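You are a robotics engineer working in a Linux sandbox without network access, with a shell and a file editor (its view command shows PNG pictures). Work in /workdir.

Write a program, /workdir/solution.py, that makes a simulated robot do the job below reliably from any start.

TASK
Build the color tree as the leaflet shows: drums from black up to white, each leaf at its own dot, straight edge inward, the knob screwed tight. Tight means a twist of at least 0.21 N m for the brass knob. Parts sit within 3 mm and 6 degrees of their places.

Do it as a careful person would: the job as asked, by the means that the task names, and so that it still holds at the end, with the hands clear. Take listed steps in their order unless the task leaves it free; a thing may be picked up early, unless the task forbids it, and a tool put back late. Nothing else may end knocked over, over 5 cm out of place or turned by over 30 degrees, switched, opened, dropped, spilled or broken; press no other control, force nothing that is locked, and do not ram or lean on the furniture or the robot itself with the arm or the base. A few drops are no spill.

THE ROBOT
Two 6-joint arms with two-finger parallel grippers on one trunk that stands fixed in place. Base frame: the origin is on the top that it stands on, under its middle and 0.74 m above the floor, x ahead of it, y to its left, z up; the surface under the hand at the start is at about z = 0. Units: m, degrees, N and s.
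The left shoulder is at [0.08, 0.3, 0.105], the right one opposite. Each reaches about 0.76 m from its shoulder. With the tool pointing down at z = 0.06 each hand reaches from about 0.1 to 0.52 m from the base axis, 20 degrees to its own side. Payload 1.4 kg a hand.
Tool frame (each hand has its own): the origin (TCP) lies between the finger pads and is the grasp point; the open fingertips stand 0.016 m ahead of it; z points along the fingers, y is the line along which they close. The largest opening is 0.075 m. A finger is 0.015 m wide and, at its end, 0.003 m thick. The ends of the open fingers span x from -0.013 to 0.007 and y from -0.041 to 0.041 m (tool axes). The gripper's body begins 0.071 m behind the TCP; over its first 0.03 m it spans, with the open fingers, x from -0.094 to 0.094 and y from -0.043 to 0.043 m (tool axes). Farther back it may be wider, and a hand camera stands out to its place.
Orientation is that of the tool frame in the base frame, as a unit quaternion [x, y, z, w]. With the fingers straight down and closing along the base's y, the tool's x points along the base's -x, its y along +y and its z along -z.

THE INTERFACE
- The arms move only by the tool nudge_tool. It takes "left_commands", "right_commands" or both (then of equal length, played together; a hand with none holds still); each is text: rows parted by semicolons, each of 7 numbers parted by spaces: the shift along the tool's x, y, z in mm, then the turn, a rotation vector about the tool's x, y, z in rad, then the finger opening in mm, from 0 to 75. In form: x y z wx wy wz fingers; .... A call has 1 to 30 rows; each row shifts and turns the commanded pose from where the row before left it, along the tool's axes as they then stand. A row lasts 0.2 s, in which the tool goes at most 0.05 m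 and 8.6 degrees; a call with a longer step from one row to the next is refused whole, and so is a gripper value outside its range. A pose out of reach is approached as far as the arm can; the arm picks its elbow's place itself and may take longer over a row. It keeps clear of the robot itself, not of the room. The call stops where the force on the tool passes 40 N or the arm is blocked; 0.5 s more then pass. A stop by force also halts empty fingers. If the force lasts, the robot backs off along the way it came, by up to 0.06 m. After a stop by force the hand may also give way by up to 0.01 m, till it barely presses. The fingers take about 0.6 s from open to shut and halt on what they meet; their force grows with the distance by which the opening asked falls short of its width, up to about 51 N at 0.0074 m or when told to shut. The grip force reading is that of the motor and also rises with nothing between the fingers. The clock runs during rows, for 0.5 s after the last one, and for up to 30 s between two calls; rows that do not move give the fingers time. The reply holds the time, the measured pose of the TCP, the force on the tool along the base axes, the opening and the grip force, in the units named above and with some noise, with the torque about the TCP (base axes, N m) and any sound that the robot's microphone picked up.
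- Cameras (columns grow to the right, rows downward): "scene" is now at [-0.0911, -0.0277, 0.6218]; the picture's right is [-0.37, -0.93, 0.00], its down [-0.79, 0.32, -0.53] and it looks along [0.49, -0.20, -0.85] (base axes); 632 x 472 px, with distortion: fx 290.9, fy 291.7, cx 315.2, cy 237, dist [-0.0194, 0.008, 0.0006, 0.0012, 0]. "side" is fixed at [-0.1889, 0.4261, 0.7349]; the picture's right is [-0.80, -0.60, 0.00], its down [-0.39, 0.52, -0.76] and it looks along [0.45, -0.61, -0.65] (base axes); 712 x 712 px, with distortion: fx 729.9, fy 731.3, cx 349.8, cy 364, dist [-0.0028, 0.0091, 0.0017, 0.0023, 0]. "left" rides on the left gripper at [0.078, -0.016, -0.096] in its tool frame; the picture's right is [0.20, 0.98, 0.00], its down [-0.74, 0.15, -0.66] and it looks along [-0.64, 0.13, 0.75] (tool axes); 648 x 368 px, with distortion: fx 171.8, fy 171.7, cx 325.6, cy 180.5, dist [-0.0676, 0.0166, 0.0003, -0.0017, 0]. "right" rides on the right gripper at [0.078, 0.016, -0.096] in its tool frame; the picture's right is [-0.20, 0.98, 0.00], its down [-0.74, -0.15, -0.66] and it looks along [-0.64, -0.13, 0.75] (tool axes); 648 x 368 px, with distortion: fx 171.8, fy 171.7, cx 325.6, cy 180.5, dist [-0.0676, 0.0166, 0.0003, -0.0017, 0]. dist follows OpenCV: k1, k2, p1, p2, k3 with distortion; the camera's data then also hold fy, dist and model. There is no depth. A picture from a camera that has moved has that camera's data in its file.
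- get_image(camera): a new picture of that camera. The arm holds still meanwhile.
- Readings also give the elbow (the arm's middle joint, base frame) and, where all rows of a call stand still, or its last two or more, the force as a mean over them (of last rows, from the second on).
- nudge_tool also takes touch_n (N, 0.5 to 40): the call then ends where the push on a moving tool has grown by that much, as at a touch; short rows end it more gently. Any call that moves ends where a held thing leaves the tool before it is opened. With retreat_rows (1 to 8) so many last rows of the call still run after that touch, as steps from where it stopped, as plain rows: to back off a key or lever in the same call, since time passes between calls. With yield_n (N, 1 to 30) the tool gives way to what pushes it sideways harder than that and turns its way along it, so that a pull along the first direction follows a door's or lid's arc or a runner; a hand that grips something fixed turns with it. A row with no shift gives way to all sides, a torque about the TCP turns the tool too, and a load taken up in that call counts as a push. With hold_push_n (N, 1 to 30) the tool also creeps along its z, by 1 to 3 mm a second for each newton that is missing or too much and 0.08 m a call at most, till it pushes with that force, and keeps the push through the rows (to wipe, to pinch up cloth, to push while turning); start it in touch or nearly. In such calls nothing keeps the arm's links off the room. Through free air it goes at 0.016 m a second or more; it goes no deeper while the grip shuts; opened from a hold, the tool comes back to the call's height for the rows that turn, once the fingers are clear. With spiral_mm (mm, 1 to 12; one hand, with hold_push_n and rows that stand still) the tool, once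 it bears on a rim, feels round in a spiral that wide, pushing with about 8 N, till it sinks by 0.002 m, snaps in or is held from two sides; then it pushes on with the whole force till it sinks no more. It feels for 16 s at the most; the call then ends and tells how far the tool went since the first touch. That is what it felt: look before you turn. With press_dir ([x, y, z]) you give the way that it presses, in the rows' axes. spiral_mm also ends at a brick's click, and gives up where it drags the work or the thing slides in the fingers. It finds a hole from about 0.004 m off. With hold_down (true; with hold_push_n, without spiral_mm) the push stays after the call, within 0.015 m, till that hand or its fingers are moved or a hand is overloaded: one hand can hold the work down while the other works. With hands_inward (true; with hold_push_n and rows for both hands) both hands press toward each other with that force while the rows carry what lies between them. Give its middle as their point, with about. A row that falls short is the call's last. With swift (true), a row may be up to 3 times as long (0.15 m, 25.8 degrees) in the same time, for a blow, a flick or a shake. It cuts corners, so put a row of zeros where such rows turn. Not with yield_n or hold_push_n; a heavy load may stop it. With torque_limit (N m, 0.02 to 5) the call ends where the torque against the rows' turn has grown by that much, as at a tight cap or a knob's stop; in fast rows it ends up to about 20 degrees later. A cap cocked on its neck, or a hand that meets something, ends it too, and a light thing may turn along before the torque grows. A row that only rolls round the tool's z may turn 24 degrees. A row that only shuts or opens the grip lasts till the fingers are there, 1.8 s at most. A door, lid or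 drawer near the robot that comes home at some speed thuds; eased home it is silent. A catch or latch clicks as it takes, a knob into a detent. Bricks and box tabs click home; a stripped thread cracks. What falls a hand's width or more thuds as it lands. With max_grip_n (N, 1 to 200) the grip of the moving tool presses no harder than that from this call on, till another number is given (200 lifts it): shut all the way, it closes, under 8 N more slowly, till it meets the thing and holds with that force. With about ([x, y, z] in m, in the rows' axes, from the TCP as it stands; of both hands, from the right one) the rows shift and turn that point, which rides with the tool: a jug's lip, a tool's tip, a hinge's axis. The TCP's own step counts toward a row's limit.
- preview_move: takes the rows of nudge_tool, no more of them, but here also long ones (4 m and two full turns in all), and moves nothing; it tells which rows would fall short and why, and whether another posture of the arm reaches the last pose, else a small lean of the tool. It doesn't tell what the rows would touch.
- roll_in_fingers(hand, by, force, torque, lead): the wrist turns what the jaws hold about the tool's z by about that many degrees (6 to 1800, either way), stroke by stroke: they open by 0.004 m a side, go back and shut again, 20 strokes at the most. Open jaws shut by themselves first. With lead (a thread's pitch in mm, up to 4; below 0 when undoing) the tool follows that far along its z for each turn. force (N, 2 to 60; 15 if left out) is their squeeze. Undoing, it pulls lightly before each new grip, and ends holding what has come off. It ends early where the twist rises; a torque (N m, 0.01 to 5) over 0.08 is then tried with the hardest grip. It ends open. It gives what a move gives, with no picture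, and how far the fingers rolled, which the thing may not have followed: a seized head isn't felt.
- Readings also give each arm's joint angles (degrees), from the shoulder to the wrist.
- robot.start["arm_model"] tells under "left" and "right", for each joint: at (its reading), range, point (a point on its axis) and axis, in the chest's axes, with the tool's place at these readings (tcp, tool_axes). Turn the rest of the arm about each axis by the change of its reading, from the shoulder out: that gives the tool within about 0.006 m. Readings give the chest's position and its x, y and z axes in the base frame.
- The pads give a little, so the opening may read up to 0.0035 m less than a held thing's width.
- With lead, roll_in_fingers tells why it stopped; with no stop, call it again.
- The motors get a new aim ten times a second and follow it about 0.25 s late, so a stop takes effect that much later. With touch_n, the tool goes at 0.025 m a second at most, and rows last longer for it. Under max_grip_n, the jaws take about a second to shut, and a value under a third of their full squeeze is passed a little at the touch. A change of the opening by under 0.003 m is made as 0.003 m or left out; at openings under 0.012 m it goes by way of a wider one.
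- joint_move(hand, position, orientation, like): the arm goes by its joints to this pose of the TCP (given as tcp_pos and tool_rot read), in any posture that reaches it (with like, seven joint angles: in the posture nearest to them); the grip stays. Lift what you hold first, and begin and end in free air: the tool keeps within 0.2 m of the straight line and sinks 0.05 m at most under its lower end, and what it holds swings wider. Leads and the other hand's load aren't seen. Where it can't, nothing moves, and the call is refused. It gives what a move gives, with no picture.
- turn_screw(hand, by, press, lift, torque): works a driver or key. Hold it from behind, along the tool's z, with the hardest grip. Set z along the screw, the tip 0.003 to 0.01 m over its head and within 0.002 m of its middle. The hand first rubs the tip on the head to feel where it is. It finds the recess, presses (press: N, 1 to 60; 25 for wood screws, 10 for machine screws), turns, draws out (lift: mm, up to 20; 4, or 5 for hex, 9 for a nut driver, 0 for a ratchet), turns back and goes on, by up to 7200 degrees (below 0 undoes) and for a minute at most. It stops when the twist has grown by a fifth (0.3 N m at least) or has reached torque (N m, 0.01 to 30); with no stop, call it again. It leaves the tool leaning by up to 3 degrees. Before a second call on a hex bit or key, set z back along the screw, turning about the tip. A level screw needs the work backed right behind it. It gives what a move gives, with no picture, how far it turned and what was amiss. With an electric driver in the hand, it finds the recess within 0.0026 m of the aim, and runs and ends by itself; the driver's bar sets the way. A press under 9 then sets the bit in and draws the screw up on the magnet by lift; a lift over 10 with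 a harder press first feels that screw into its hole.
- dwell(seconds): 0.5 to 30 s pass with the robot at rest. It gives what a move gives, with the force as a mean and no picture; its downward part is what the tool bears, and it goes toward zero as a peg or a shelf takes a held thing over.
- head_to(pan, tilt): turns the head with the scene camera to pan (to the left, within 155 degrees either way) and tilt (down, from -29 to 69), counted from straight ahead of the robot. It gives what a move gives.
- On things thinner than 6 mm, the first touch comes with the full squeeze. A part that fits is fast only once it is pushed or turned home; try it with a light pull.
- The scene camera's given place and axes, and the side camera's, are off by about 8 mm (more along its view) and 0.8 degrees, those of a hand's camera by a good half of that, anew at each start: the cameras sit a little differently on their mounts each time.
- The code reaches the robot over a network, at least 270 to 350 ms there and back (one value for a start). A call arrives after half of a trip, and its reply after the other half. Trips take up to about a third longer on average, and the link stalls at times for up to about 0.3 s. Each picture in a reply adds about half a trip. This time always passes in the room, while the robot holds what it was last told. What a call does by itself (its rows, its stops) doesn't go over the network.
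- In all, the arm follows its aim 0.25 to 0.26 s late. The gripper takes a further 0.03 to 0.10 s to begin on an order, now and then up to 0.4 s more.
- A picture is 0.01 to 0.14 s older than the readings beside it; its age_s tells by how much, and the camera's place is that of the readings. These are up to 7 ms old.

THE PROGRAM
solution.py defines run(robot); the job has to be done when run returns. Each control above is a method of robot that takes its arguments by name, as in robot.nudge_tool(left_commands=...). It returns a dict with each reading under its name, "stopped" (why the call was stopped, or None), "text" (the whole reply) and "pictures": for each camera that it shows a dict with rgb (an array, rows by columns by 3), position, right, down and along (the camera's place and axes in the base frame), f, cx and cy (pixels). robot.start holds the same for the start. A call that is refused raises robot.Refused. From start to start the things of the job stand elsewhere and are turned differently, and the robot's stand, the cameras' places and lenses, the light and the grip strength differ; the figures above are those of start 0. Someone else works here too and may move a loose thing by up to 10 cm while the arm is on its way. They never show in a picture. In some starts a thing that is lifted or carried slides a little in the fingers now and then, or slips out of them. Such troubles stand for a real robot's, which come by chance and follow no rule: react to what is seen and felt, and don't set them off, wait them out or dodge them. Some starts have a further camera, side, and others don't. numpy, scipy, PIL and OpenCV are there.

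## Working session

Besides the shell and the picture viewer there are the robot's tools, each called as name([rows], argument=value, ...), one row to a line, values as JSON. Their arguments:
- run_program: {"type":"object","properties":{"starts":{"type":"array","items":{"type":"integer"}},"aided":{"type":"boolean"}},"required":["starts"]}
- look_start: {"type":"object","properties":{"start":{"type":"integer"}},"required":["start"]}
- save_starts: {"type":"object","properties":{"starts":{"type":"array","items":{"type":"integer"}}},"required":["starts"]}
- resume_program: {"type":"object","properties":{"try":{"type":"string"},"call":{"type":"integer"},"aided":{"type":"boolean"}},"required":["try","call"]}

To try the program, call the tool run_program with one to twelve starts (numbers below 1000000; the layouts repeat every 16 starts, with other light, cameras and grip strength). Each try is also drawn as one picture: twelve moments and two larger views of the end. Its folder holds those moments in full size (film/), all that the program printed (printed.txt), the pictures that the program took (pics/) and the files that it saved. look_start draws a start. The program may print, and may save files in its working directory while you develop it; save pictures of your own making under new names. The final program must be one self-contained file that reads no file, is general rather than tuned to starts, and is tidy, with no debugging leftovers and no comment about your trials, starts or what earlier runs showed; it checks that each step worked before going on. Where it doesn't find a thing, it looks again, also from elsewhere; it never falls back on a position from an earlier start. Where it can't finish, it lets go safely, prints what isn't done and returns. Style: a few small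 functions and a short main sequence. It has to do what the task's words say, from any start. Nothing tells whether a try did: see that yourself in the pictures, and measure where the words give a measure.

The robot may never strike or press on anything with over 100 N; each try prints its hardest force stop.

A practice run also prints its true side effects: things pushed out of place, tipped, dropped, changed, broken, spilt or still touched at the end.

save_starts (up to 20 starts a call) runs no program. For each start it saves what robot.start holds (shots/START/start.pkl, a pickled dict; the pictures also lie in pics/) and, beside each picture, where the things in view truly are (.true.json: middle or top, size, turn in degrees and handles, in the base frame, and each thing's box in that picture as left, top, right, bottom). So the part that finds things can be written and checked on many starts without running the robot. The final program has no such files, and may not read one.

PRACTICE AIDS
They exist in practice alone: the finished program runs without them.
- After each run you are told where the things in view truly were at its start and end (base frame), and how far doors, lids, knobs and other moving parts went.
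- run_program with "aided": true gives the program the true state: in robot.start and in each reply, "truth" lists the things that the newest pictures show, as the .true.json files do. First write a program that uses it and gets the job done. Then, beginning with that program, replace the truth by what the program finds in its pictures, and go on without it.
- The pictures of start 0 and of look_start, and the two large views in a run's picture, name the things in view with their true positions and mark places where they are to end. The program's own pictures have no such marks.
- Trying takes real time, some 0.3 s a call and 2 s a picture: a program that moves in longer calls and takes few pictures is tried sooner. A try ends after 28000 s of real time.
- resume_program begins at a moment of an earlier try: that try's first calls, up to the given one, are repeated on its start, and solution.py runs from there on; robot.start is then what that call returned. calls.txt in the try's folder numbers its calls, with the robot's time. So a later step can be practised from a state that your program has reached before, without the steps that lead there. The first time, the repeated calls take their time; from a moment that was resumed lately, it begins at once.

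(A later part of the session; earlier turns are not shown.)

```bash
cd /workdir && ls && wc -l src/* && cat mk.sh && cat src/j_leaves.py
```

```text
__pycache__
dev
mk.sh
pics
runs
shots
solution.py
src
src_019
src_023
src_025
src_026
start0
tr.py
v
  133 src/a_geom.py
   91 src/b_arm.py
  183 src/c_view.py
  181 src/d_kit.py
   57 src/e_belief.py
  138 src/f_world.py
  264 src/g_motion.py
  162 src/h1_find.py
  104 src/h2_look.py
  267 src/i_rounds.py
  316 src/j_leaves.py
  100 src/z_main.py
 1996 total
#!/bin/bash
# ./mk.sh dev/xxx.py : debug build with an experiment main (dev/full.py = whole job)
cat src/[a-z]*_*.py dev/layouts.py dev/dbg.py "$@" > solution.py; python3 -m py_compile solution.py
# ---------------------------------------------------------------- the leaves

LEAF_OPENING, LETTING_GO, LEAN_IN = .028, .025, 8
LOW_GRIP = tool((.011, 0, .036), 0, 120)


def top_grip(lean):
    return tool((.016, 0, .118), 0, lean)


def outer_grip(hue):
    """The grip on a leaf's stepped side, with no corner so deep in the jaws that it blocks them."""
    grip = tool((.052, 0, .073), 180, 52)
    return backed(grip, max(0, -apply(inv(grip), KIT[hue].corners)[:, 2].min() - .046))


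def tab_grips(where):
    """Grips on the two edges of a lying leaf's tab, the most upright first."""
    lying = pose(turn=turn(X, 90 * np.sign(where[2, 1])))
    lean, heading = grid([-10, 0, -20, 10, -30, 20, 30], [90, -90])
    return inv(lying) @ tool(apply(lying, (CHIP_WIDTH, 0, .003)), heading, lean) @ pose((.0015, 0, -.0145))


def holds_tab(arm):
    return arm.width > TAB_WIDTH / 2


def fetching_lean(arm, hue):
    """The lean at which an arm can draw a leaf out of its holder, or None."""
    for lean in (42, 50, 58, 65, 35):
        grip = arm.world.where(hue) @ top_grip(lean)
        if arm.ease(np.array([grip, raised(grip, .035), backed(grip, .06)]), 0, [hue]).min() > .1:
            return lean


def close_in(arm, hue, local, ways):
    """Comes to a grip on a leaf in steps, with a look before and after each."""
    world = arm.world
    for way in [*ways, None]:
        view = world.look(arm.side)
        if holder_of(world, hue):
            world.sight(view, hue)
        else:
            world.expect(view, world.parent[hue] or hue)
        if way is not None:
            arm.go(backed(world.where(hue) @ local, way))
    note("grip", hue, mm(inv(world.where(hue) @ local) @ arm.tool()))  #DBG
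    arm.reach(world.where(hue) @ local)


def take_leaf(arm, hue, local):
    """Draws a leaf out of the slot in which it stands."""
    arm.other.rest()
    arm.opening = LEAF_OPENING
    arm.travel(arm.world.where(hue) @ local @ pose((.02, 0, -.065)))
    close_in(arm, hue, local, (.035, 0))
    arm.take_hold(hue, 2 * LEAF_HALF)
    arm.go(raised(arm.tool(), .035), settle=False, step=.008)
    arm.go(pose(.02 * Z - .05 * unit(arm.tool()[:3, 2] * [1, 1, 0])) @ arm.tool(), settle=False)


def gathering_grip(world, hue):
    """An arm and a grip for a lying leaf; best is the arm that can hand it straight to one that sets it."""
    grips, opening, plans = tab_grips(world.where(hue)), TAB_WIDTH + LETTING_GO, []
    for arm in world.arms.values():
        poses = world.where(hue) @ grips
        ease = np.min([arm.ease(backed(poses, way), opening, [hue]) for way in (0, .07)], 0)
        handy = setting_ease(arm.other, hue, np.arange(-180, 180, 8)).max() > .3
        plans += [(min(ease[index], .6) + .3 * handy - .02 * index, arm, grips[index])
                  for index in np.flatnonzero(ease > 0)]
    for _, arm, grip in sorted(plans, key=lambda plan: -plan[0]):
        arm.opening = opening
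        if arm.may_approach(world.where(hue) @ grip, .07):
            return arm, grip
    raise Trouble("no arm reaches the %s leaf" % hue)


def gather(world, hue):
    """Picks a lying leaf up by the edges of its tab, with the fingertips resting on the table."""
    arm, grip = gathering_grip(world, hue)
    say("gather", hue, arm.side, mm(world.where(hue) @ grip)[:3], 180 - tilt(world.where(hue) @ grip))  #DBG
    arm.travel(backed(world.where(hue) @ grip, .07))
    close_in(arm, hue, backed(grip, .015), (.02, 0))
    arm.go(backed(world.where(hue) @ grip, -.006), settle=False, step=.004)
    world.look(arm.side)  #DBG
    arm.take_hold(hue, TAB_WIDTH, CHIP_WIDTH * X)
    arm.go(raised(arm.tool(), .06), settle=False, step=.008)
    arm.allow_slide(3)
    world.sight(world.look(arm.side), hue)


def peering(arm, grips):
    """Tool poses behind and beside grips on a leaf, from which the hand's camera sees the leaf's face."""
    return grips @ pose((0, -.04 * SIDE[arm.side], -.085))


def meeting_place(giver, hue, grip):
    """A pose of the leaf in free air at which the other hand can take it with a grip."""
    world, taker, uniform, count = giver.world, giver.other, giver.world.chance.uniform, 20000
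    spots = np.c_[uniform(.12, .38, count), uniform(-.2, .2, count), uniform(.1, .34, count)]
    rolls = flat(0, 0, uniform(-110, 110, count) * holds_tab(giver))
    poses = tool(spots, uniform(-120, 120, count), uniform(10, 105, count)) @ rolls @ inv(grip)
    held = inv(world.belief.values[hue])
    poses = poses[np.minimum(slack(giver.solve(poses @ held)), slack(taker.solve(poses @ grip))) > 12][:600]
    ease = np.min([giver.ease(poses @ held, giver.width), taker.ease(poses @ grip, 0, [hue], carried(hue, inv(grip))),
                   giver.ease(backed(poses @ held, .05), giver.width + LETTING_GO, [hue], NO_BALLS),
                   *(taker.ease(start, LEAF_OPENING, [hue], NO_BALLS)
                     for start in (backed(poses @ grip, .085), peering(taker, poses @ grip)))], 0)
    between = ball_gap(*giver.body(giver.solve(poses @ held)), *taker.body(taker.solve(poses @ grip), LEAF_OPENING))
    gaps = giver.clearance(giver.solve(poses @ held), other=REST)
    score = ease + 20 * np.minimum(gaps, .04) - 2 * place(poses @ grip)[:, 2] + 2 * place(poses @ grip)[:, 0]
    fine = (ease > .3) & (between > .002)
    if not fine.any():
        raise Trouble("no place for the hands to meet")
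    note("meeting", fine.sum(), ease[fine].max(), between[fine].min())  #DBG
    return poses[fine][score[fine].argmax()]


def resight(arm, hue):
    """Looks how the leaf lies in the hand now, for it may have slid."""
    arm.allow_slide(2.5)
    for camera in ("scene", arm.side):
        arm.world.sight(arm.world.look(camera), hue, .2)


def hand_over(giver, hue, local):
    world, taker = giver.world, giver.other
    taker.rest()
    giver.travel(meeting_place(giver, hue, local) @ inv(world.belief.values[hue]))
    resight(giver, hue)
    taker.opening = LEAF_OPENING
    taker.travel(peering(taker, world.where(hue) @ local))
    world.belief.loosen(taker.side, spread(2, .3))
    close_in(taker, hue, local, (.085, .03, 0))
    taker.take_hold(hue, 2 * LEAF_HALF)
    giver.grip(giver.width + LETTING_GO)
    giver.go(backed(giver.tool(), .05), settle=False)
    world.sight(world.look(giver.side), hue)
    giver.rest()


def over_slot(world, hue, out, up, lean=0, angle=0):
    """A leaf's pose off its place in the foot, leaning outward about the outer corner of its tab."""
    corner = pose(TAB_OUTER * X)
    return (world.where("foot") @ flat(0, 0, angle) @ seat(hue) @ pose((out, 0, up))
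            @ corner @ pose(turn=turn(Y, lean)) @ inv(corner))


def press_leaf(arm, hue, force, out, up, lean=0):
    """Presses a leaf toward a pose over its slot with a force (outward, up); tells where its tab's corner got to."""
    world = arm.world
    held, goal = world.belief.values[hue], over_slot(world, hue, out, up, lean)
    arm.press(goal @ inv(held), force[0] * unit(goal[:3, 0] * [1, 1, 0]) + force[1] * Z, apply(held, .03 * X))
    corner = apply(inv(seat(hue)) @ world.between("foot", hue)(), TAB_OUTER * X) - TAB_OUTER * X
    note({8: "corner" if out < 0 else "slid", 0: "upright" if up > .005 else "down" if force[1] else "eased"}[lean], hue, corner * 1000)  #DBG
    return corner[[0, 2]]


def insert(arm, hue):
    """The tab's outer corner goes in first and feels for the slot's end; then the leaf is righted and sunk."""
    world = arm.world
    tool_at = lambda out, up: over_slot(world, hue, out, up, LEAN_IN) @ inv(world.belief.values[hue])
    arm.other.rest()
    arm.travel(tool_at(.035, .045))
    resight(arm, hue)
    for out, up in ((.01, .028), (-.002, .020), (-.002, .020)):
        view = world.look(arm.side)
        world.expect(view, "foot")
        world.sight(view, hue)
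        arm.go(tool_at(out, up))
    press_leaf(arm, hue, (0, -.5), -.002, .011, LEAN_IN)
    out = np.clip(press_leaf(arm, hue, (.4, -1.2), .001, .011, LEAN_IN)[0] - .001, -.002, .003)
    press_leaf(arm, hue, (0, -2), out, .011)
    sink(arm, hue, out)


def sink(arm, hue, out):
    """Presses a leaf upright to the bottom of its slot, lets it go and looks how it stands."""
    world = arm.world
    out, up = press_leaf(arm, hue, (0, -3), out, 0)
    if up > .005:
        world.look(arm.side)  #DBG
        arm.go(over_slot(world, hue, .01, .035, LEAN_IN) @ inv(world.belief.values[hue]))
        raise Trouble("the %s leaf missed its slot" % hue)
    press_leaf(arm, hue, (0, 0), out, min(up, 0))
    world.add(hue, seat(hue), spread([1, .4, 1], [2.5, 3.5, .7]), "foot")
    arm.grip(.02)
    arm.go(backed(arm.tool(), .06), settle=False)
    view = world.look(arm.side)
    world.expect(view, "foot")
    note("set", hue, misfit(world, hue) * 1000, mm(inv(seat(hue)) @ world.belief.values[hue]), debug_leaf(view, hue))  #DBG


def straighten(arm, hue):
    """Takes hold of a leaf that leans in its slot and stands it upright."""
    say("retake", hue, misfit(arm.world, hue) * 1000)  #DBG
    arm.world.retakes[hue] += 1
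    arm.other.rest()
    arm.opening = .02
    arm.travel(backed(over_slot(arm.world, hue, 0, 0) @ outer_grip(hue), .06))
    close_in(arm, hue, outer_grip(hue), (.035, 0))
    arm.take_hold(hue, 2 * LEAF_HALF)
    sink(arm, hue, 0)


def gets_directly(arm, hue):
    """Whether an arm can get a leaf by its stepped side with no more than one handover."""
    world, holder = arm.world, holder_of(arm.world, hue)
    if holder:
        by_stepped_side = apply(inv(world.belief.values[hue]), -.1 * Z)[0] > .05
        return (holder is arm) == by_stepped_side
    return world.parent[hue] == "foot" or fetching_lean(arm.other, hue)


def plant(world, hue, setter):
    """Brings a leaf into its slot; the arm that sets it has to hold it by its stepped side."""
    if world.parent[hue] == "foot":
        return straighten(setter, hue)
    if not holder_of(world, hue):
        arm = setter.other if fetching_lean(setter.other, hue) else setter
        take_leaf(arm, hue, top_grip(fetching_lean(arm, hue)))
    if not gets_directly(setter, hue):
        giver = holder_of(world, hue)
        return hand_over(giver, hue, top_grip(42) if holds_tab(giver) else LOW_GRIP)
    if not setter.load:
        hand_over(setter.other, hue, outer_grip(hue))
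    insert(setter, hue)


def misfit(world, hue):
    """How far the middle of a leaf in the foot leans outward or sideways; the drums keep it from leaning in."""
    middle = KIT[hue].corners.max(0) / 2
    out, side, _ = apply(inv(seat(hue)) @ world.belief.values[hue], middle) - middle
    return np.hypot(max(out, 0), side)


def leaves_to_set(world):
    """The leaves that are not yet in the foot or lean in it, in the leaflet's steps; one in a hand comes first."""
    due = lambda hue: world.parent[hue] != "foot" or misfit(world, hue) > .0022 and world.retakes[hue] < 2
    steps = [[hue for hue in HUES if holder_of(world, hue)]] + [list(filter(due, step)) for step in LEAF_STEPS]
    return [step for step in steps if step]


# ---------------------------------------------------------------- turning the foot, so that a slot faces an arm

def setting_ease(arm, hue, angles):
    """How easily an arm sets a leaf once the foot is turned by each of the angles."""
    world, grip = arm.world, outer_grip(hue)
    seated = over_slot(world, hue, 0, 0, 0, angles) @ grip
    poses = seated, backed(seated, .06), over_slot(world, hue, .035, .045, LEAN_IN, angles) @ grip
    return np.min([arm.ease(poses, .02, [hue, *world.on("foot")], NO_BALLS) for poses in poses], 0)


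def next_leaf(world):
    """The leaf to set next, the arm to set it, and the turn of the foot after which the most leaves can follow."""
    angles, steps, options = np.arange(-180, 180, 4), leaves_to_set(world), {}
    for hue in itertools.chain(*steps):
        eases = {arm: setting_ease(arm, hue, angles) for arm in world.arms.values()}
        eases = {arm: np.where(angles, np.minimum(np.roll(ease, 2), np.roll(ease, -2)).clip(None, ease), ease)
                 for arm, ease in eases.items()}
        direct = {arm: ease for arm, ease in eases.items() if gets_directly(arm, hue)}
        options[hue] = {arm: ease for arm, ease in direct.items() if ease.max() > .3} or direct and eases
    score, going = -np.abs(angles) / 300, True
    best = {hue: np.max([*eases.values(), angles * 0], 0) for hue, eases in options.items()}
    for step in steps:
        score = score + going * sum((best[hue] > .15) * (1 + .3 * best[hue]) for hue in step)
        going = going & np.all([best[hue] > .15 for hue in step], 0)
    index = np.argmax(score + 99 * ((angles == 0) & (score > 1)))
    hue = max(steps[0], key=lambda hue: best[hue][index])
    if best[hue][index] <= .15:
        raise Trouble("no arm can set the %s leaf" % hue)
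    return hue, max(options[hue], key=lambda arm: options[hue][arm][index]), angles[index]


def rod_grip(spot, heading, lean):
    return backed(tool(spot + Z * (ROD_TOP - .011), heading, lean), .01)


def turn_foot(world, angle, lift=.01):
    """Lifts the foot a little by the tip of its rod and turns it by the angle, or by a part of it."""
    arm, lean, heading, angle = plan_stroke(world, lambda *way: rod_grip(place(world.where("foot")), *way), angle)
    note("stroke", arm.side, lean, heading, angle, mm(world.where("foot")))  #DBG
    grip = lambda: rod_grip(place(world.where("foot")), heading, lean)
    arm.other.rest()
    arm.opening = .03
    arm.travel(raised(grip(), .03))
    world.expect(world.look(arm.side), "foot")
    arm.go(grip())
    arm.reach(grip())
    arm.grip(0)
    if not .004 < arm.width < .011:
        raise Trouble("the fingers missed the rod")
    for _ in range(4):
        arm.press(raised(grip(), lift), world.weight * Z, .01 * Z)
        lacking = lift - place(arm.tool())[2] + place(grip())[2]
        note("lift", world.weight, (place(arm.tool()) - place(grip())) * 1000)  #DBG
        if abs(lacking) < .003:
            break
        world.weight = min(world.weight + 300 * lacking, 20)
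    shares = np.linspace(0, 1, int(abs(angle) / 4) + 6)
    spots = place(blend(world.where("foot"), pose(world.home), shares)) + lift * Z
    arm.finish(arm.straining(rod_grip(spots, heading + angle * shares, lean), world.weight * Z, .01 * Z), True, trust=0)
    note("swung", (place(arm.tool()) - place(rod_grip(world.home, heading + angle, lean))) * 1000)  #DBG
    arm.press(rod_grip(world.home, heading + angle, lean), 0 * Z)
    spot = apply(arm.tool(), .01 * Z) * [1, 1, 0]
    world.belief.values["foot"] = flat(*spot[:2], yaw(world.where("foot")) + angle)
    world.belief.loosen("foot", spread([4, 4, 0], [0, 0, 6]))
    for part in world.on("foot"):
        world.belief.loosen(part, spread([.3, .3, 0], [1.5, .5, 0]))
    arm.grip(.03)
    arm.go(raised(arm.tool(), .03), settle=False)
    view = world.look(arm.side)
    world.expect(view, "foot")
    note("turned", angle, world.weight, (place(world.where("foot")) - world.home) * 1000, yaw(world.where("foot")), view.truth.get("color tree foot"))  #DBG
```

```bash
cd /workdir && cat src/g_motion.py
```

```text
# ---------------------------------------------------------------- moving an arm

DRIFT = spread(.7, .17)
FRICTION = np.array([.35, .7, -.7, .7, .45, .35])
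SETTLE = np.array([2.2, -2, 1.7, -1.4, 1.15, -.9, .65, -.4, 0])[:, None] * FRICTION
STIFFNESS = np.radians([80, 80, 80, 10, 10, 10])
REST = np.array([-20, -40, 85, 70, 90, 0.])


def read_pose(reply, side):
    return pose(reply[side + "_tcp_pos"], Rotation.from_quat(reply[side + "_tool_rot"]).as_matrix())


def blend(a, b, shares):
    """Poses on the straight way from a to b."""
    turned = Rotation.from_rotvec(np.outer(shares, vector(inv(a) @ b)[3:])).as_matrix()
    return pose(place(a) + np.outer(shares, place(b) - place(a)), a[:3, :3] @ turned)


def paces(a, b, step):
    """Shares of the way between two poses, so that no row goes or turns too far."""
    v = vector(inv(a) @ b)
    count = int(max(length(v[:3]) / step, length(v[3:]) / min(.11, step * 6))) + 1
    return np.arange(1, count + 1) / count


class Arm:
    """Angles are those of the motors; poses are true ones, as far as the belief knows the arm's errors."""

    def __init__(self, world, side):
        self.world, self.side, start = world, side, world.robot.start
        self.aim = self.read = read_pose(start, side)
        self.angles = joints(side, self.read)
        self.mount = inv(self.read) @ View(start["pictures"][side]).given
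        self.opening = self.width = start[side + "_gripper_width"]
        self.force, self.moment, self.calibrated_at = np.zeros(3), np.zeros(3), []
        world.belief.put(side + " errors", np.r_[np.zeros(7), .1, .05, .4, .5, 0],
                         np.diag(np.r_[[2] * 6, 0, .1, .1, .2, .3, 0]) ** 2)
        world.belief.put(side, np.eye(4), DRIFT)
        world.add(side + " eye", self.mount, spread(4, .45), side)

    @property
    def load(self):
        return next((name for name in KIT if self.world.parent.get(name) == self.side), None)

    @property
    def other(self):
        return self.world.arms[OTHER[self.side]]

    def bent(self, angles, get=None):
        errors = (get or self.world.belief.values.get)(self.side + " errors")
        return angles + errors[..., :6] + errors[..., 6:] * weight_torques(self.side, angles)

    def tool(self, get=None):
        get = get or self.world.belief.values.get
        return links(self.side, self.bent(self.angles, get))[-1] @ get(self.side)

    def solve(self, poses):
        angles = joints(self.side, poses @ inv(self.world.belief.values[self.side]))
        return 2 * angles - self.bent(angles)

    def body(self, angles=None, opening=None, load=NO_BALLS):
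        angles = self.angles if angles is None else angles
        return body(self.side, self.bent(angles), 1000 * (self.width if opening is None else opening), load)

    def mask(self, view):
        back = inv(self.world.belief.values[self.side + " eye"])
        view.cover(apply(back, PALM), 2)
        for sign in (1, -1):
            for part in ([FINGER_TIP, FINGER_BACK[:3], FINGER_PAD[:3]], [FINGER_BACK[2:], FINGER_PAD[2:], FINGER_ROOT]):
                view.cover(apply(back, finger(np.vstack(part), self.width, sign)), 2)

    def arrive(self, read):
        """Takes in a new reading; what was learnt about the last place fades with the way gone."""
        moved = vector(inv(self.read) @ read)
        keep = np.exp(-length(moved[:3]) / .1 - length(moved[3:]) / .5)
        belief = self.world.belief
        belief.values[self.side] = motion(keep * vector(belief.values[self.side]))
        belief.loosen(self.side, (1 - keep ** 2) * DRIFT, keep)
        self.read, self.angles = read, joints(self.side, read)

    def hear(self, reply):
        """Takes in a reply; where the robot has shied from itself, the next plans keep farther off."""
        for side, arm in self.world.arms.items():
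            arm.arrive(read_pose(reply, side))
            arm.width = reply[side + "_gripper_width"]
            arm.force, arm.moment = (np.array(reply[side + kind]) for kind in ("_contact_force", "_moment"))
        debug_reply(self, reply)  #DBG
        barred = "out of reach" in reply["text"]
        if reply["stopped"] or barred:
            self.aim = self.read
        for arm in self.world.arms.values():
            if arm.load and arm.width < .0015:
                lost = arm.load
                self.world.lose(lost)
                raise Trouble("the %s slipped out of the fingers" % title(lost))
        if barred:
            self.world.wariness += np.clip(self.gap_to_robot(*self.body()), 0, .02)
            raise Trouble("the %s arm cannot get there" % self.side)

    def commands(self, poses):
        steps = vector(inv(np.concatenate([[self.aim], poses[:-1]])) @ poses) * [1000, 1000, 1000, 1, 1, 1]
        rows = [" ".join(f"{v:.6f}" for v in (*step, min(1000 * self.opening, 75))) for step in steps]
        return {self.side + "_commands": ";".join(rows)}

    def play(self, path, **options):
        """Runs through motor angles, one set a row; tells whether it got to the end."""
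        poses = links(self.side, np.clip(path, *LIMITS.T))[-1]
        for part in np.split(poses, range(30, len(poses), 30)):
            reply = self.world.robot.nudge_tool(**self.commands(part), **options)
            self.aim = part[-1]
            self.hear(reply)
            if reply["stopped"]:
                return False
        return True

    def line(self, goal, step=.015):
        target = links(self.side, self.solve(goal))[-1]
        return joints(self.side, blend(self.aim, target, paces(self.aim, target, step)))

    def finish(self, path, settle, trust=.008):
        """A fading wiggle at the end frees the joints from their friction, so the aim's own error shows."""
        done = self.play(np.vstack([path, path[-1] + SETTLE]) if settle else path)
        if settle and trust and (length(self.force) > 9 or length(self.moment) > 1):
            self.aim = self.read
            raise Trouble("the %s arm touches something" % self.side)
        if done and settle and length(place(self.aim) - place(self.read)) < trust:
            self.aim = blend(self.aim, self.read, [.7])[0]
        return done

    def go(self, goal, settle=True, step=.015):
        """Goes straight to a pose and tells how far from it the tool came to rest."""
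        self.finish(self.line(goal, step), settle)
        return length(place(self.tool()) - place(goal))

    def reach(self, goal):
        """Makes sure that the tool has got to a pose that it has just gone to."""
        if length(place(self.tool()) - place(goal)) > .0025 and self.go(goal) > .005:
            raise Trouble("the %s hand is held up" % self.side)

    def straining(self, poses, force, spot=np.zeros(3)):
        """The motor angles at which the soft joints put a force on a spot of the tool that is at the poses."""
        angles = self.solve(poses)
        return angles + torques(self.side, links(self.side, angles), apply(poses, spot), force) / STIFFNESS

    def press(self, goal, force, spot=np.zeros(3), step=.004):
        target = links(self.side, self.straining(goal, force, spot))[-1]
        self.finish(joints(self.side, blend(self.aim, target, paces(self.aim, target, step))), True, trust=0)

    def grip(self, opening, force=200):
        self.opening = opening
        self.play([joints(self.side, self.aim)] * 4, max_grip_n=force)

    def take_hold(self, name, width, middle=np.zeros(3)):
        """Shuts the fingers on a thing, which then lies square to the jaws with a middle point between them."""
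        world = self.world
        self.grip(0)
        note("hold", name, self.width)  #DBG
        if self.width < .0015 or abs(self.width - width + .001) > .003:
            if not world.parent[name]:
                world.forget(name)
            raise Trouble("the fingers missed the " + title(name))
        world.fasten(name, self.side)
        held = world.belief.values[name]
        closing = held[1, :3].round()
        square = motion(np.r_[0, 0, 0, np.cross(held[:3, :3] @ closing, Y)]) @ held
        world.belief.values[name] = pose(-apply(square, middle) * Y) @ square
        world.belief.loosen(name, spread(.4, .3), keep=np.r_[1 - abs(closing), abs(closing)])
        self.allow_slide(.8)

    def allow_slide(self, much):
        """The thing in the hand may have slid and turned between the jaws by so many mm and degrees."""
        closing = abs(self.world.belief.values[self.load][1, :3].round())
        self.world.belief.loosen(self.load, spread(much * (1 - closing), much * closing))

    def gap_to_robot(self, centres, radii, other=None):
        """The least gap of the arm's balls to the stands, its own upper arm and the other arm."""
        stout = radii + .012 * (radii > .025)
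        gaps = [(distance(centres, STANDS) - stout)[..., 8:].min(-1), ball_gap(centres, stout, *self.other.body(other)),
                ball_gap(centres[..., 13:, :], stout[13:], centres[..., 2:5, :], radii[2:5])]
        return np.min(gaps, 0) - self.world.wariness

    def clearance(self, angles, opening=None, load=None, without=(), other=None, over_table=999):
        """The least gap of the arm and its load to the things, the table and the robot."""
        if load is None:
            load = carried(self.load, self.world.belief.values[self.load]) if self.load else NO_BALLS
        centres, radii = self.body(angles, opening, load)
        gaps = distance(centres, self.world.solids([*without, self.load]) + self.world.fences)
        gaps = np.minimum(gaps, np.where(np.arange(len(radii)) < over_table, centres[..., 2], 1))
        return np.minimum((gaps - radii)[..., 2:].min(-1), self.gap_to_robot(centres, radii, other))

    def ease(self, poses, opening, without=(), load=None):
        """How comfortable poses are while the other arm rests: 1 is easy, and below 0 they won't do."""
        angles = self.solve(poses)
        score = np.minimum(slack(angles) - 2, 10) / 10
        fine = score > 0
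        gaps = self.clearance(angles[fine], opening, load, without, other=REST, over_table=22)
        score[fine] = np.minimum(score[fine], (gaps - .004) / .02)
        return score

    def facing(self, spot):
        return bearing(spot - arm_base(self.side))

    def sweep(self, corners, step=.035):
        """Motor angles along straight stretches in joint space, with a halt at each corner."""
        path = []
        for a, b in zip(corners, corners[1:]):
            poses = links(self.side, np.linspace(a, b, 9))[-1]
            count = int(8 * np.max(np.linalg.norm(vector(inv(poses[:-1]) @ poses[1:]).reshape(8, 2, 3), axis=2)
                                   / [step, .125])) + 1
            path += [*np.linspace(a, b, count + 1)[1:], b]

    def route(self, goal):
        """The shortest clear way among a number that fold the arm more or less at both ends, or None."""
        ends = np.array([joints(self.side, self.aim), goal])
        folded = np.c_[ends[:, :1], np.tile(REST[1:], (2, 1))]
        share, scatter = self.world.chance.uniform(size=(2, 400, 2, 1))
        vias = ends + share * (folded - ends) + scatter * self.world.chance.normal(0, 12, (400, 2, 6))
        ways = [ends] + [np.vstack([ends[0], via, goal]) for via in vias[slack(vias).min(1) > 2]]
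        ways.sort(key=lambda way: length(np.diff(way, axis=0) * [1, 1, 1, .5, .5, .3]).sum())
        opening = max(self.opening, self.width)
        spots, gaps = place(links(self.side, ends)[-1]), self.clearance(ends, opening)
        for margin, way in itertools.product((.025, .01), ways):
            path = self.sweep(way, .02)
            away = length(place(links(self.side, path)[-1])[:, None] - spots)
            if (self.clearance(path, opening) > np.minimum((gaps - .003 + 8 * margin * away).min(1), margin)).all():
                return way

    def travel(self, goal, settle=True):
        """Goes through free air to a pose or to motor angles."""
        goal = self.solve(goal) if goal.ndim == 2 else goal
        corners = self.route(goal)
        if corners is None or slack(goal) < -2:
            raise Trouble("no clear way for the %s arm" % self.side)
        if not self.finish(self.sweep(corners), settle, trust=.03):
            raise Trouble("the %s arm was stopped" % self.side)

    def may_approach(self, goal, way=.06):
        """Asks the robot whether it would let the hand come to a pose along its fingers."""
        self.other.rest()
        corners = self.route(self.solve(backed(goal, way)))
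        if corners is None:
            return False
        path = [np.linspace(a, b, 9)[1:] for a, b in zip(corners, corners[1:])] + [self.solve(goal) + SETTLE[:2]]
        poses = links(self.side, np.clip(np.vstack(path), *LIMITS.T))[-1]
        return "fall short" not in self.world.robot.preview_move(**self.commands(poses))["text"]

    def rest(self, swing=0):
        angles = REST + [swing, 0, 0, 0, 0, 0]
        if np.abs(self.angles - angles).max() > 4:
            self.travel(angles, settle=False)


def carried(name, local):
    balls = KIT[name].balls
    return np.c_[apply(local, balls[:, :3]), balls[:, 3]]


def ball_gap(centres, radii, others, other_radii):
    apart = length(centres[..., :, None, :] - others[..., None, :, :])
    return (apart - radii[:, None] - other_radii).min((-1, -2))
```

```bash
cd /workdir && cat src/b_arm.py src/a_geom.py
```

```text
# ---------------------------------------------------------------- the arms' kinematics and bodies

SIDE = {"left": 1, "right": -1}
OTHER = {"left": "right", "right": "left"}
LIMITS = np.array([[-148, 173], [-88, 118], [20, 175], [-88, 88], [8, 172], [-118, 118]], float)
UPPER_ARM, FOREARM, WRIST, TCP = .264, np.array([.245, .06]), .0739, np.array([.044, 0, .1664])
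LINK_BALLS = {0: [(0, 0, -60, 56), (5, 0, 0, 56)],
              1: [(0, 0, 55, 38), (0, 0, 110, 38), (0, 0, 160, 48), (0, 0, 210, 56)],
              2: [(0, 0, 0, 60), (-45, 0, 40, 56)] + [(-60, 0, z, 38) for z in (100, 150, 200)],
              3: [(0, 0, 0, 46), (0, 0, 40, 46)],
              4: [(0, 0, 0, 46), (0, 0, 40, 40)]}
HAND_BALLS = [(x, y, -88, 29) for x in (-18, -66) for y in (-22, 22)] + [(25, 0, -112, 20), (55, 0, -110, 18)]
FINGER_BALLS = [(3, 2, 12, 4), (-5, 2, 12, 4), (1, 3, 1, 6), (-13, 2, 1, 6), (-2, 6, -16, 10), (-22, 4, -16, 10),
                (-9, 11, -42, 18), (-42, 8, -46, 17)]
NO_BALLS = np.zeros((0, 4))
HEAD_POLE = [post(.055, 0, .11), post(.03, 0, .7, pose(.08 * Z, turn(Y, -14)))]
STANDS = HEAD_POLE + [solid for y in (.3, -.3) for solid in (block((.005, y - .115, 0), (.125, y + .115, .058)),
                                                             post(.06, 0, .145, pose((.06, y, 0))))]


def arm_base(side):
    return np.array([.06, .3 * SIDE[side], .105])


def tool(spot, heading, lean):
    """A tool pose with level jaws whose fingers lean from straight down toward the heading."""
    return pose(spot, turn(Z, heading) @ turn(Y, 180 - lean))


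def links(side, q):
    """The frames of the six joints, each after its turn, and of the tool."""
    s, q = SIDE[side], np.moveaxis(q, -1, 0)
    steps = [pose(arm_base(side), turn(Z, -s * q[0])), pose(.02 * X, turn(Y, q[1])),
             pose(UPPER_ARM * Z, turn(Y, q[2])), pose((-FOREARM[1], 0, FOREARM[0]), turn(Y, q[3])),
             pose(WRIST * Z, turn(X, s * (90 - q[4]))), pose(turn=turn(Z, -s * q[5])), pose(TCP)]
    frames = [steps[0]]
    for step in steps[1:]:
        frames.append(frames[-1] @ step)
    return frames


def joints(side, t):
    """The joint angles for tool poses; out of reach, the elbow's angle falls below its range."""
    s, x, z = SIDE[side], t[..., :3, 0], t[..., :3, 2]
    wrist = apply(t, -TCP) - arm_base(side)
    out = unit(wrist * [1, 1, 0])
    pitch = np.arctan2((z * out).sum(-1), z[..., 2]) % (2 * np.pi)
    ahead = (wrist * out).sum(-1) - .02 - WRIST * np.sin(pitch)
    above = wrist[..., 2] - WRIST * np.cos(pitch)
    fore = length(FOREARM)
    cosine = (ahead ** 2 + above ** 2 - UPPER_ARM ** 2 - fore ** 2) / (2 * UPPER_ARM * fore)
    bend = np.arccos(np.clip(cosine, -1, 1))
    shoulder = np.arctan2(ahead, above) - np.arctan2(fore * np.sin(bend), UPPER_ARM + fore * np.cos(bend))
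    elbow = bend + np.arctan2(FOREARM[1], FOREARM[0]) - np.maximum(cosine - 1, 0)
    hinge = out * np.cos(pitch)[..., None] - Z * np.sin(pitch)[..., None]
    roll = np.arctan2((x * np.cross(z, hinge)).sum(-1), (x * hinge).sum(-1))
    swing = np.arcsin(np.clip((z * np.cross(Z, out)).sum(-1), -1, 1))
    return np.degrees(np.stack([-s * np.radians(bearing(out)), shoulder, elbow, pitch - shoulder - elbow,
                                np.pi / 2 + s * swing, -s * roll], -1))


def slack(q):
    """Degrees left to the nearest joint limit."""
    return np.minimum(q - LIMITS[:, 0], LIMITS[:, 1] - q).min(-1)


def torques(side, frames, spot, force):
    """The torque (N m) of a force at a spot on each joint, in the sense of its angle."""
    axes = (-SIDE[side] * Z, Y, Y, Y, -SIDE[side] * X, -SIDE[side] * Z)
    return np.stack([(np.cross(spot - place(frame), force) * (frame[..., :3, :3] @ axis)).sum(-1)
                     for frame, axis in zip(frames, axes)], -1)


def weight_torques(side, q):
    frames = links(side, q)
    spots = [place(frame) for frame in frames]
    masses = [(1, .8, (spots[1] + spots[2]) / 2), (2, 1, (spots[2] + spots[3]) / 2), (3, .4, spots[4]),
              (5, .9, apply(frames[5], .05 * Z))]
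    return sum(torques(side, frames, spot, -9.8 * mass * Z) * (np.arange(6) <= link) for link, mass, spot in masses)


def body(side, q, opening, load=NO_BALLS):
    """The arm as balls (x, y, z, radius); load holds further balls in the tool frame."""
    fingers = [(x, sign * (y + opening / 2), z, r) for x, y, z, r in FINGER_BALLS for sign in (1, -1)]
    hand = np.array(HAND_BALLS + [(78, -16 * SIDE[side], -96, 19)] + fingers) / 1000
    groups = {link: np.array(balls) / 1000 for link, balls in LINK_BALLS.items()} | {6: np.vstack([hand, load])}
    frames = links(side, q)
    centres = np.concatenate([apply(frames[link], balls[:, :3]) for link, balls in groups.items()], -2)
    return centres, np.concatenate([balls[:, 3] for balls in groups.values()])


"""Builds the colour tree: drums, leaves, top disc and brass knob."""
import contextlib
import itertools

import cv2
import numpy as np
from scipy.optimize import linear_sum_assignment
from scipy.spatial.transform import Rotation

# ---------------------------------------------------------------- geometry

X, Y, Z = np.eye(3)
SLABS = np.array([X, Y, Z, (X + Y) / 2 ** .5, (X - Y) / 2 ** .5])


def pose(place=(0, 0, 0), turn=np.eye(3)):
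    out = np.zeros(np.broadcast_shapes(np.shape(place)[:-1], turn.shape[:-2]) + (4, 4))
    out[..., :3, :3], out[..., :3, 3], out[..., 3, 3] = turn, place, 1
    return out


def turn(axis, degrees):
    angle = np.radians(degrees)[..., None, None]
    cross = np.array([[0, -axis[2], axis[1]], [axis[2], 0, -axis[0]], [-axis[1], axis[0], 0]])
    return np.eye(3) + np.sin(angle) * cross + (1 - np.cos(angle)) * (cross @ cross)


def flat(x, y, yaw=0.0, z=0.0):
    return pose(np.stack(np.broadcast_arrays(x, y, z), -1), turn(Z, yaw))


def motion(v):
    """The pose for a shift v[:3] and a rotation vector v[3:]."""
    return pose(v[..., :3], Rotation.from_rotvec(v[..., 3:]).as_matrix())


def vector(t):
    return np.concatenate([t[..., :3, 3], Rotation.from_matrix(t[..., :3, :3]).as_rotvec()], -1)


def inv(t):
    return np.linalg.inv(t)


def apply(t, points):
    shift = t[..., :3, 3] if np.ndim(points) == 1 else t[..., None, :3, 3]
    return np.asarray(points) @ np.swapaxes(t[..., :3, :3], -1, -2) + shift


def place(t):
    return t[..., :3, 3]


def bearing(v):
    return np.degrees(np.arctan2(v[..., 1], v[..., 0]))


def yaw(t):
    return bearing(t[..., :3, 0])


def tilt(t):
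    return np.degrees(np.arccos(np.clip(t[..., 2, 2], -1, 1)))


def wrap(degrees):
    return (degrees + 180) % 360 - 180


def length(v):
    return np.linalg.norm(v, axis=-1)


def unit(v):
    return v / (length(v)[..., None] + 1e-12)


def grid(*ranges):
    """All combinations of the ranges' values, one array for each range."""
    return [values.ravel() for values in np.meshgrid(*ranges, indexing="ij")]


def raised(t, height):
    return pose(np.multiply.outer(height, Z)) @ t


def backed(t, way):
    return t @ pose(-way * Z)


def spread(mm, degrees, about=np.zeros(3)):
    """A pose covariance from standard deviations along the three axes and about them, through a point."""
    root = np.eye(6)
    root[:3, 3:] = np.cross(about, np.eye(3)).T
    root *= np.r_[np.ones(3) * mm / 1000, np.radians(np.ones(3) * degrees)]
    return root @ root.T + 1e-14 * np.eye(6)


def block(low, high, frame=np.eye(4)):
    """A solid: the inverse of its middle's pose, and its half widths along the slab directions."""
    low, high = np.array(low, float), np.array(high, float)
    return inv(frame @ pose((low + high) / 2)), np.abs(SLABS) @ np.abs(high - low) / 2


def post(radius, low, high, frame=np.eye(4)):
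    return inv(frame @ pose(Z * (low + high) / 2)), np.where(SLABS[:, 2], (high - low) / 2, radius)


def distance(points, solids):
    """How far each point lies outside the nearest solid."""
    nearest = np.full(points.shape[:-1], 1.0)
    for back, half in solids:
        outside = np.abs(apply(back, points) @ SLABS.T) - half
        level, upright = outside[..., [0, 1, 3, 4]].max(-1), outside[..., 2]
        gap = np.where((level > 0) & (upright > 0), np.hypot(level, upright), np.maximum(level, upright))
        nearest = np.minimum(nearest, gap)
    return nearest


def shadowed(eye, points, solids, centres=np.zeros((0, 3)), radii=0):
    """Which points are hidden from the eye by one of the solids or balls."""
    rays = points - eye
    share = np.clip(rays @ (centres - eye).T / (rays ** 2).sum(1)[:, None], 0, 1)
    hidden = (length(eye + share[..., None] * rays[:, None] - centres) < radii).any(1)
    for back, half in solids:
        start = apply(back, points) @ SLABS.T
        ray = apply(back, eye) @ SLABS.T - start + 1e-12
        a, b = (-half - start) / ray, (half - start) / ray
        enter, leave = np.minimum(a, b).max(1), np.maximum(a, b).min(1)
        hidden |= (enter < 1) & (leave > np.maximum(enter, .01))
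    return hidden
```

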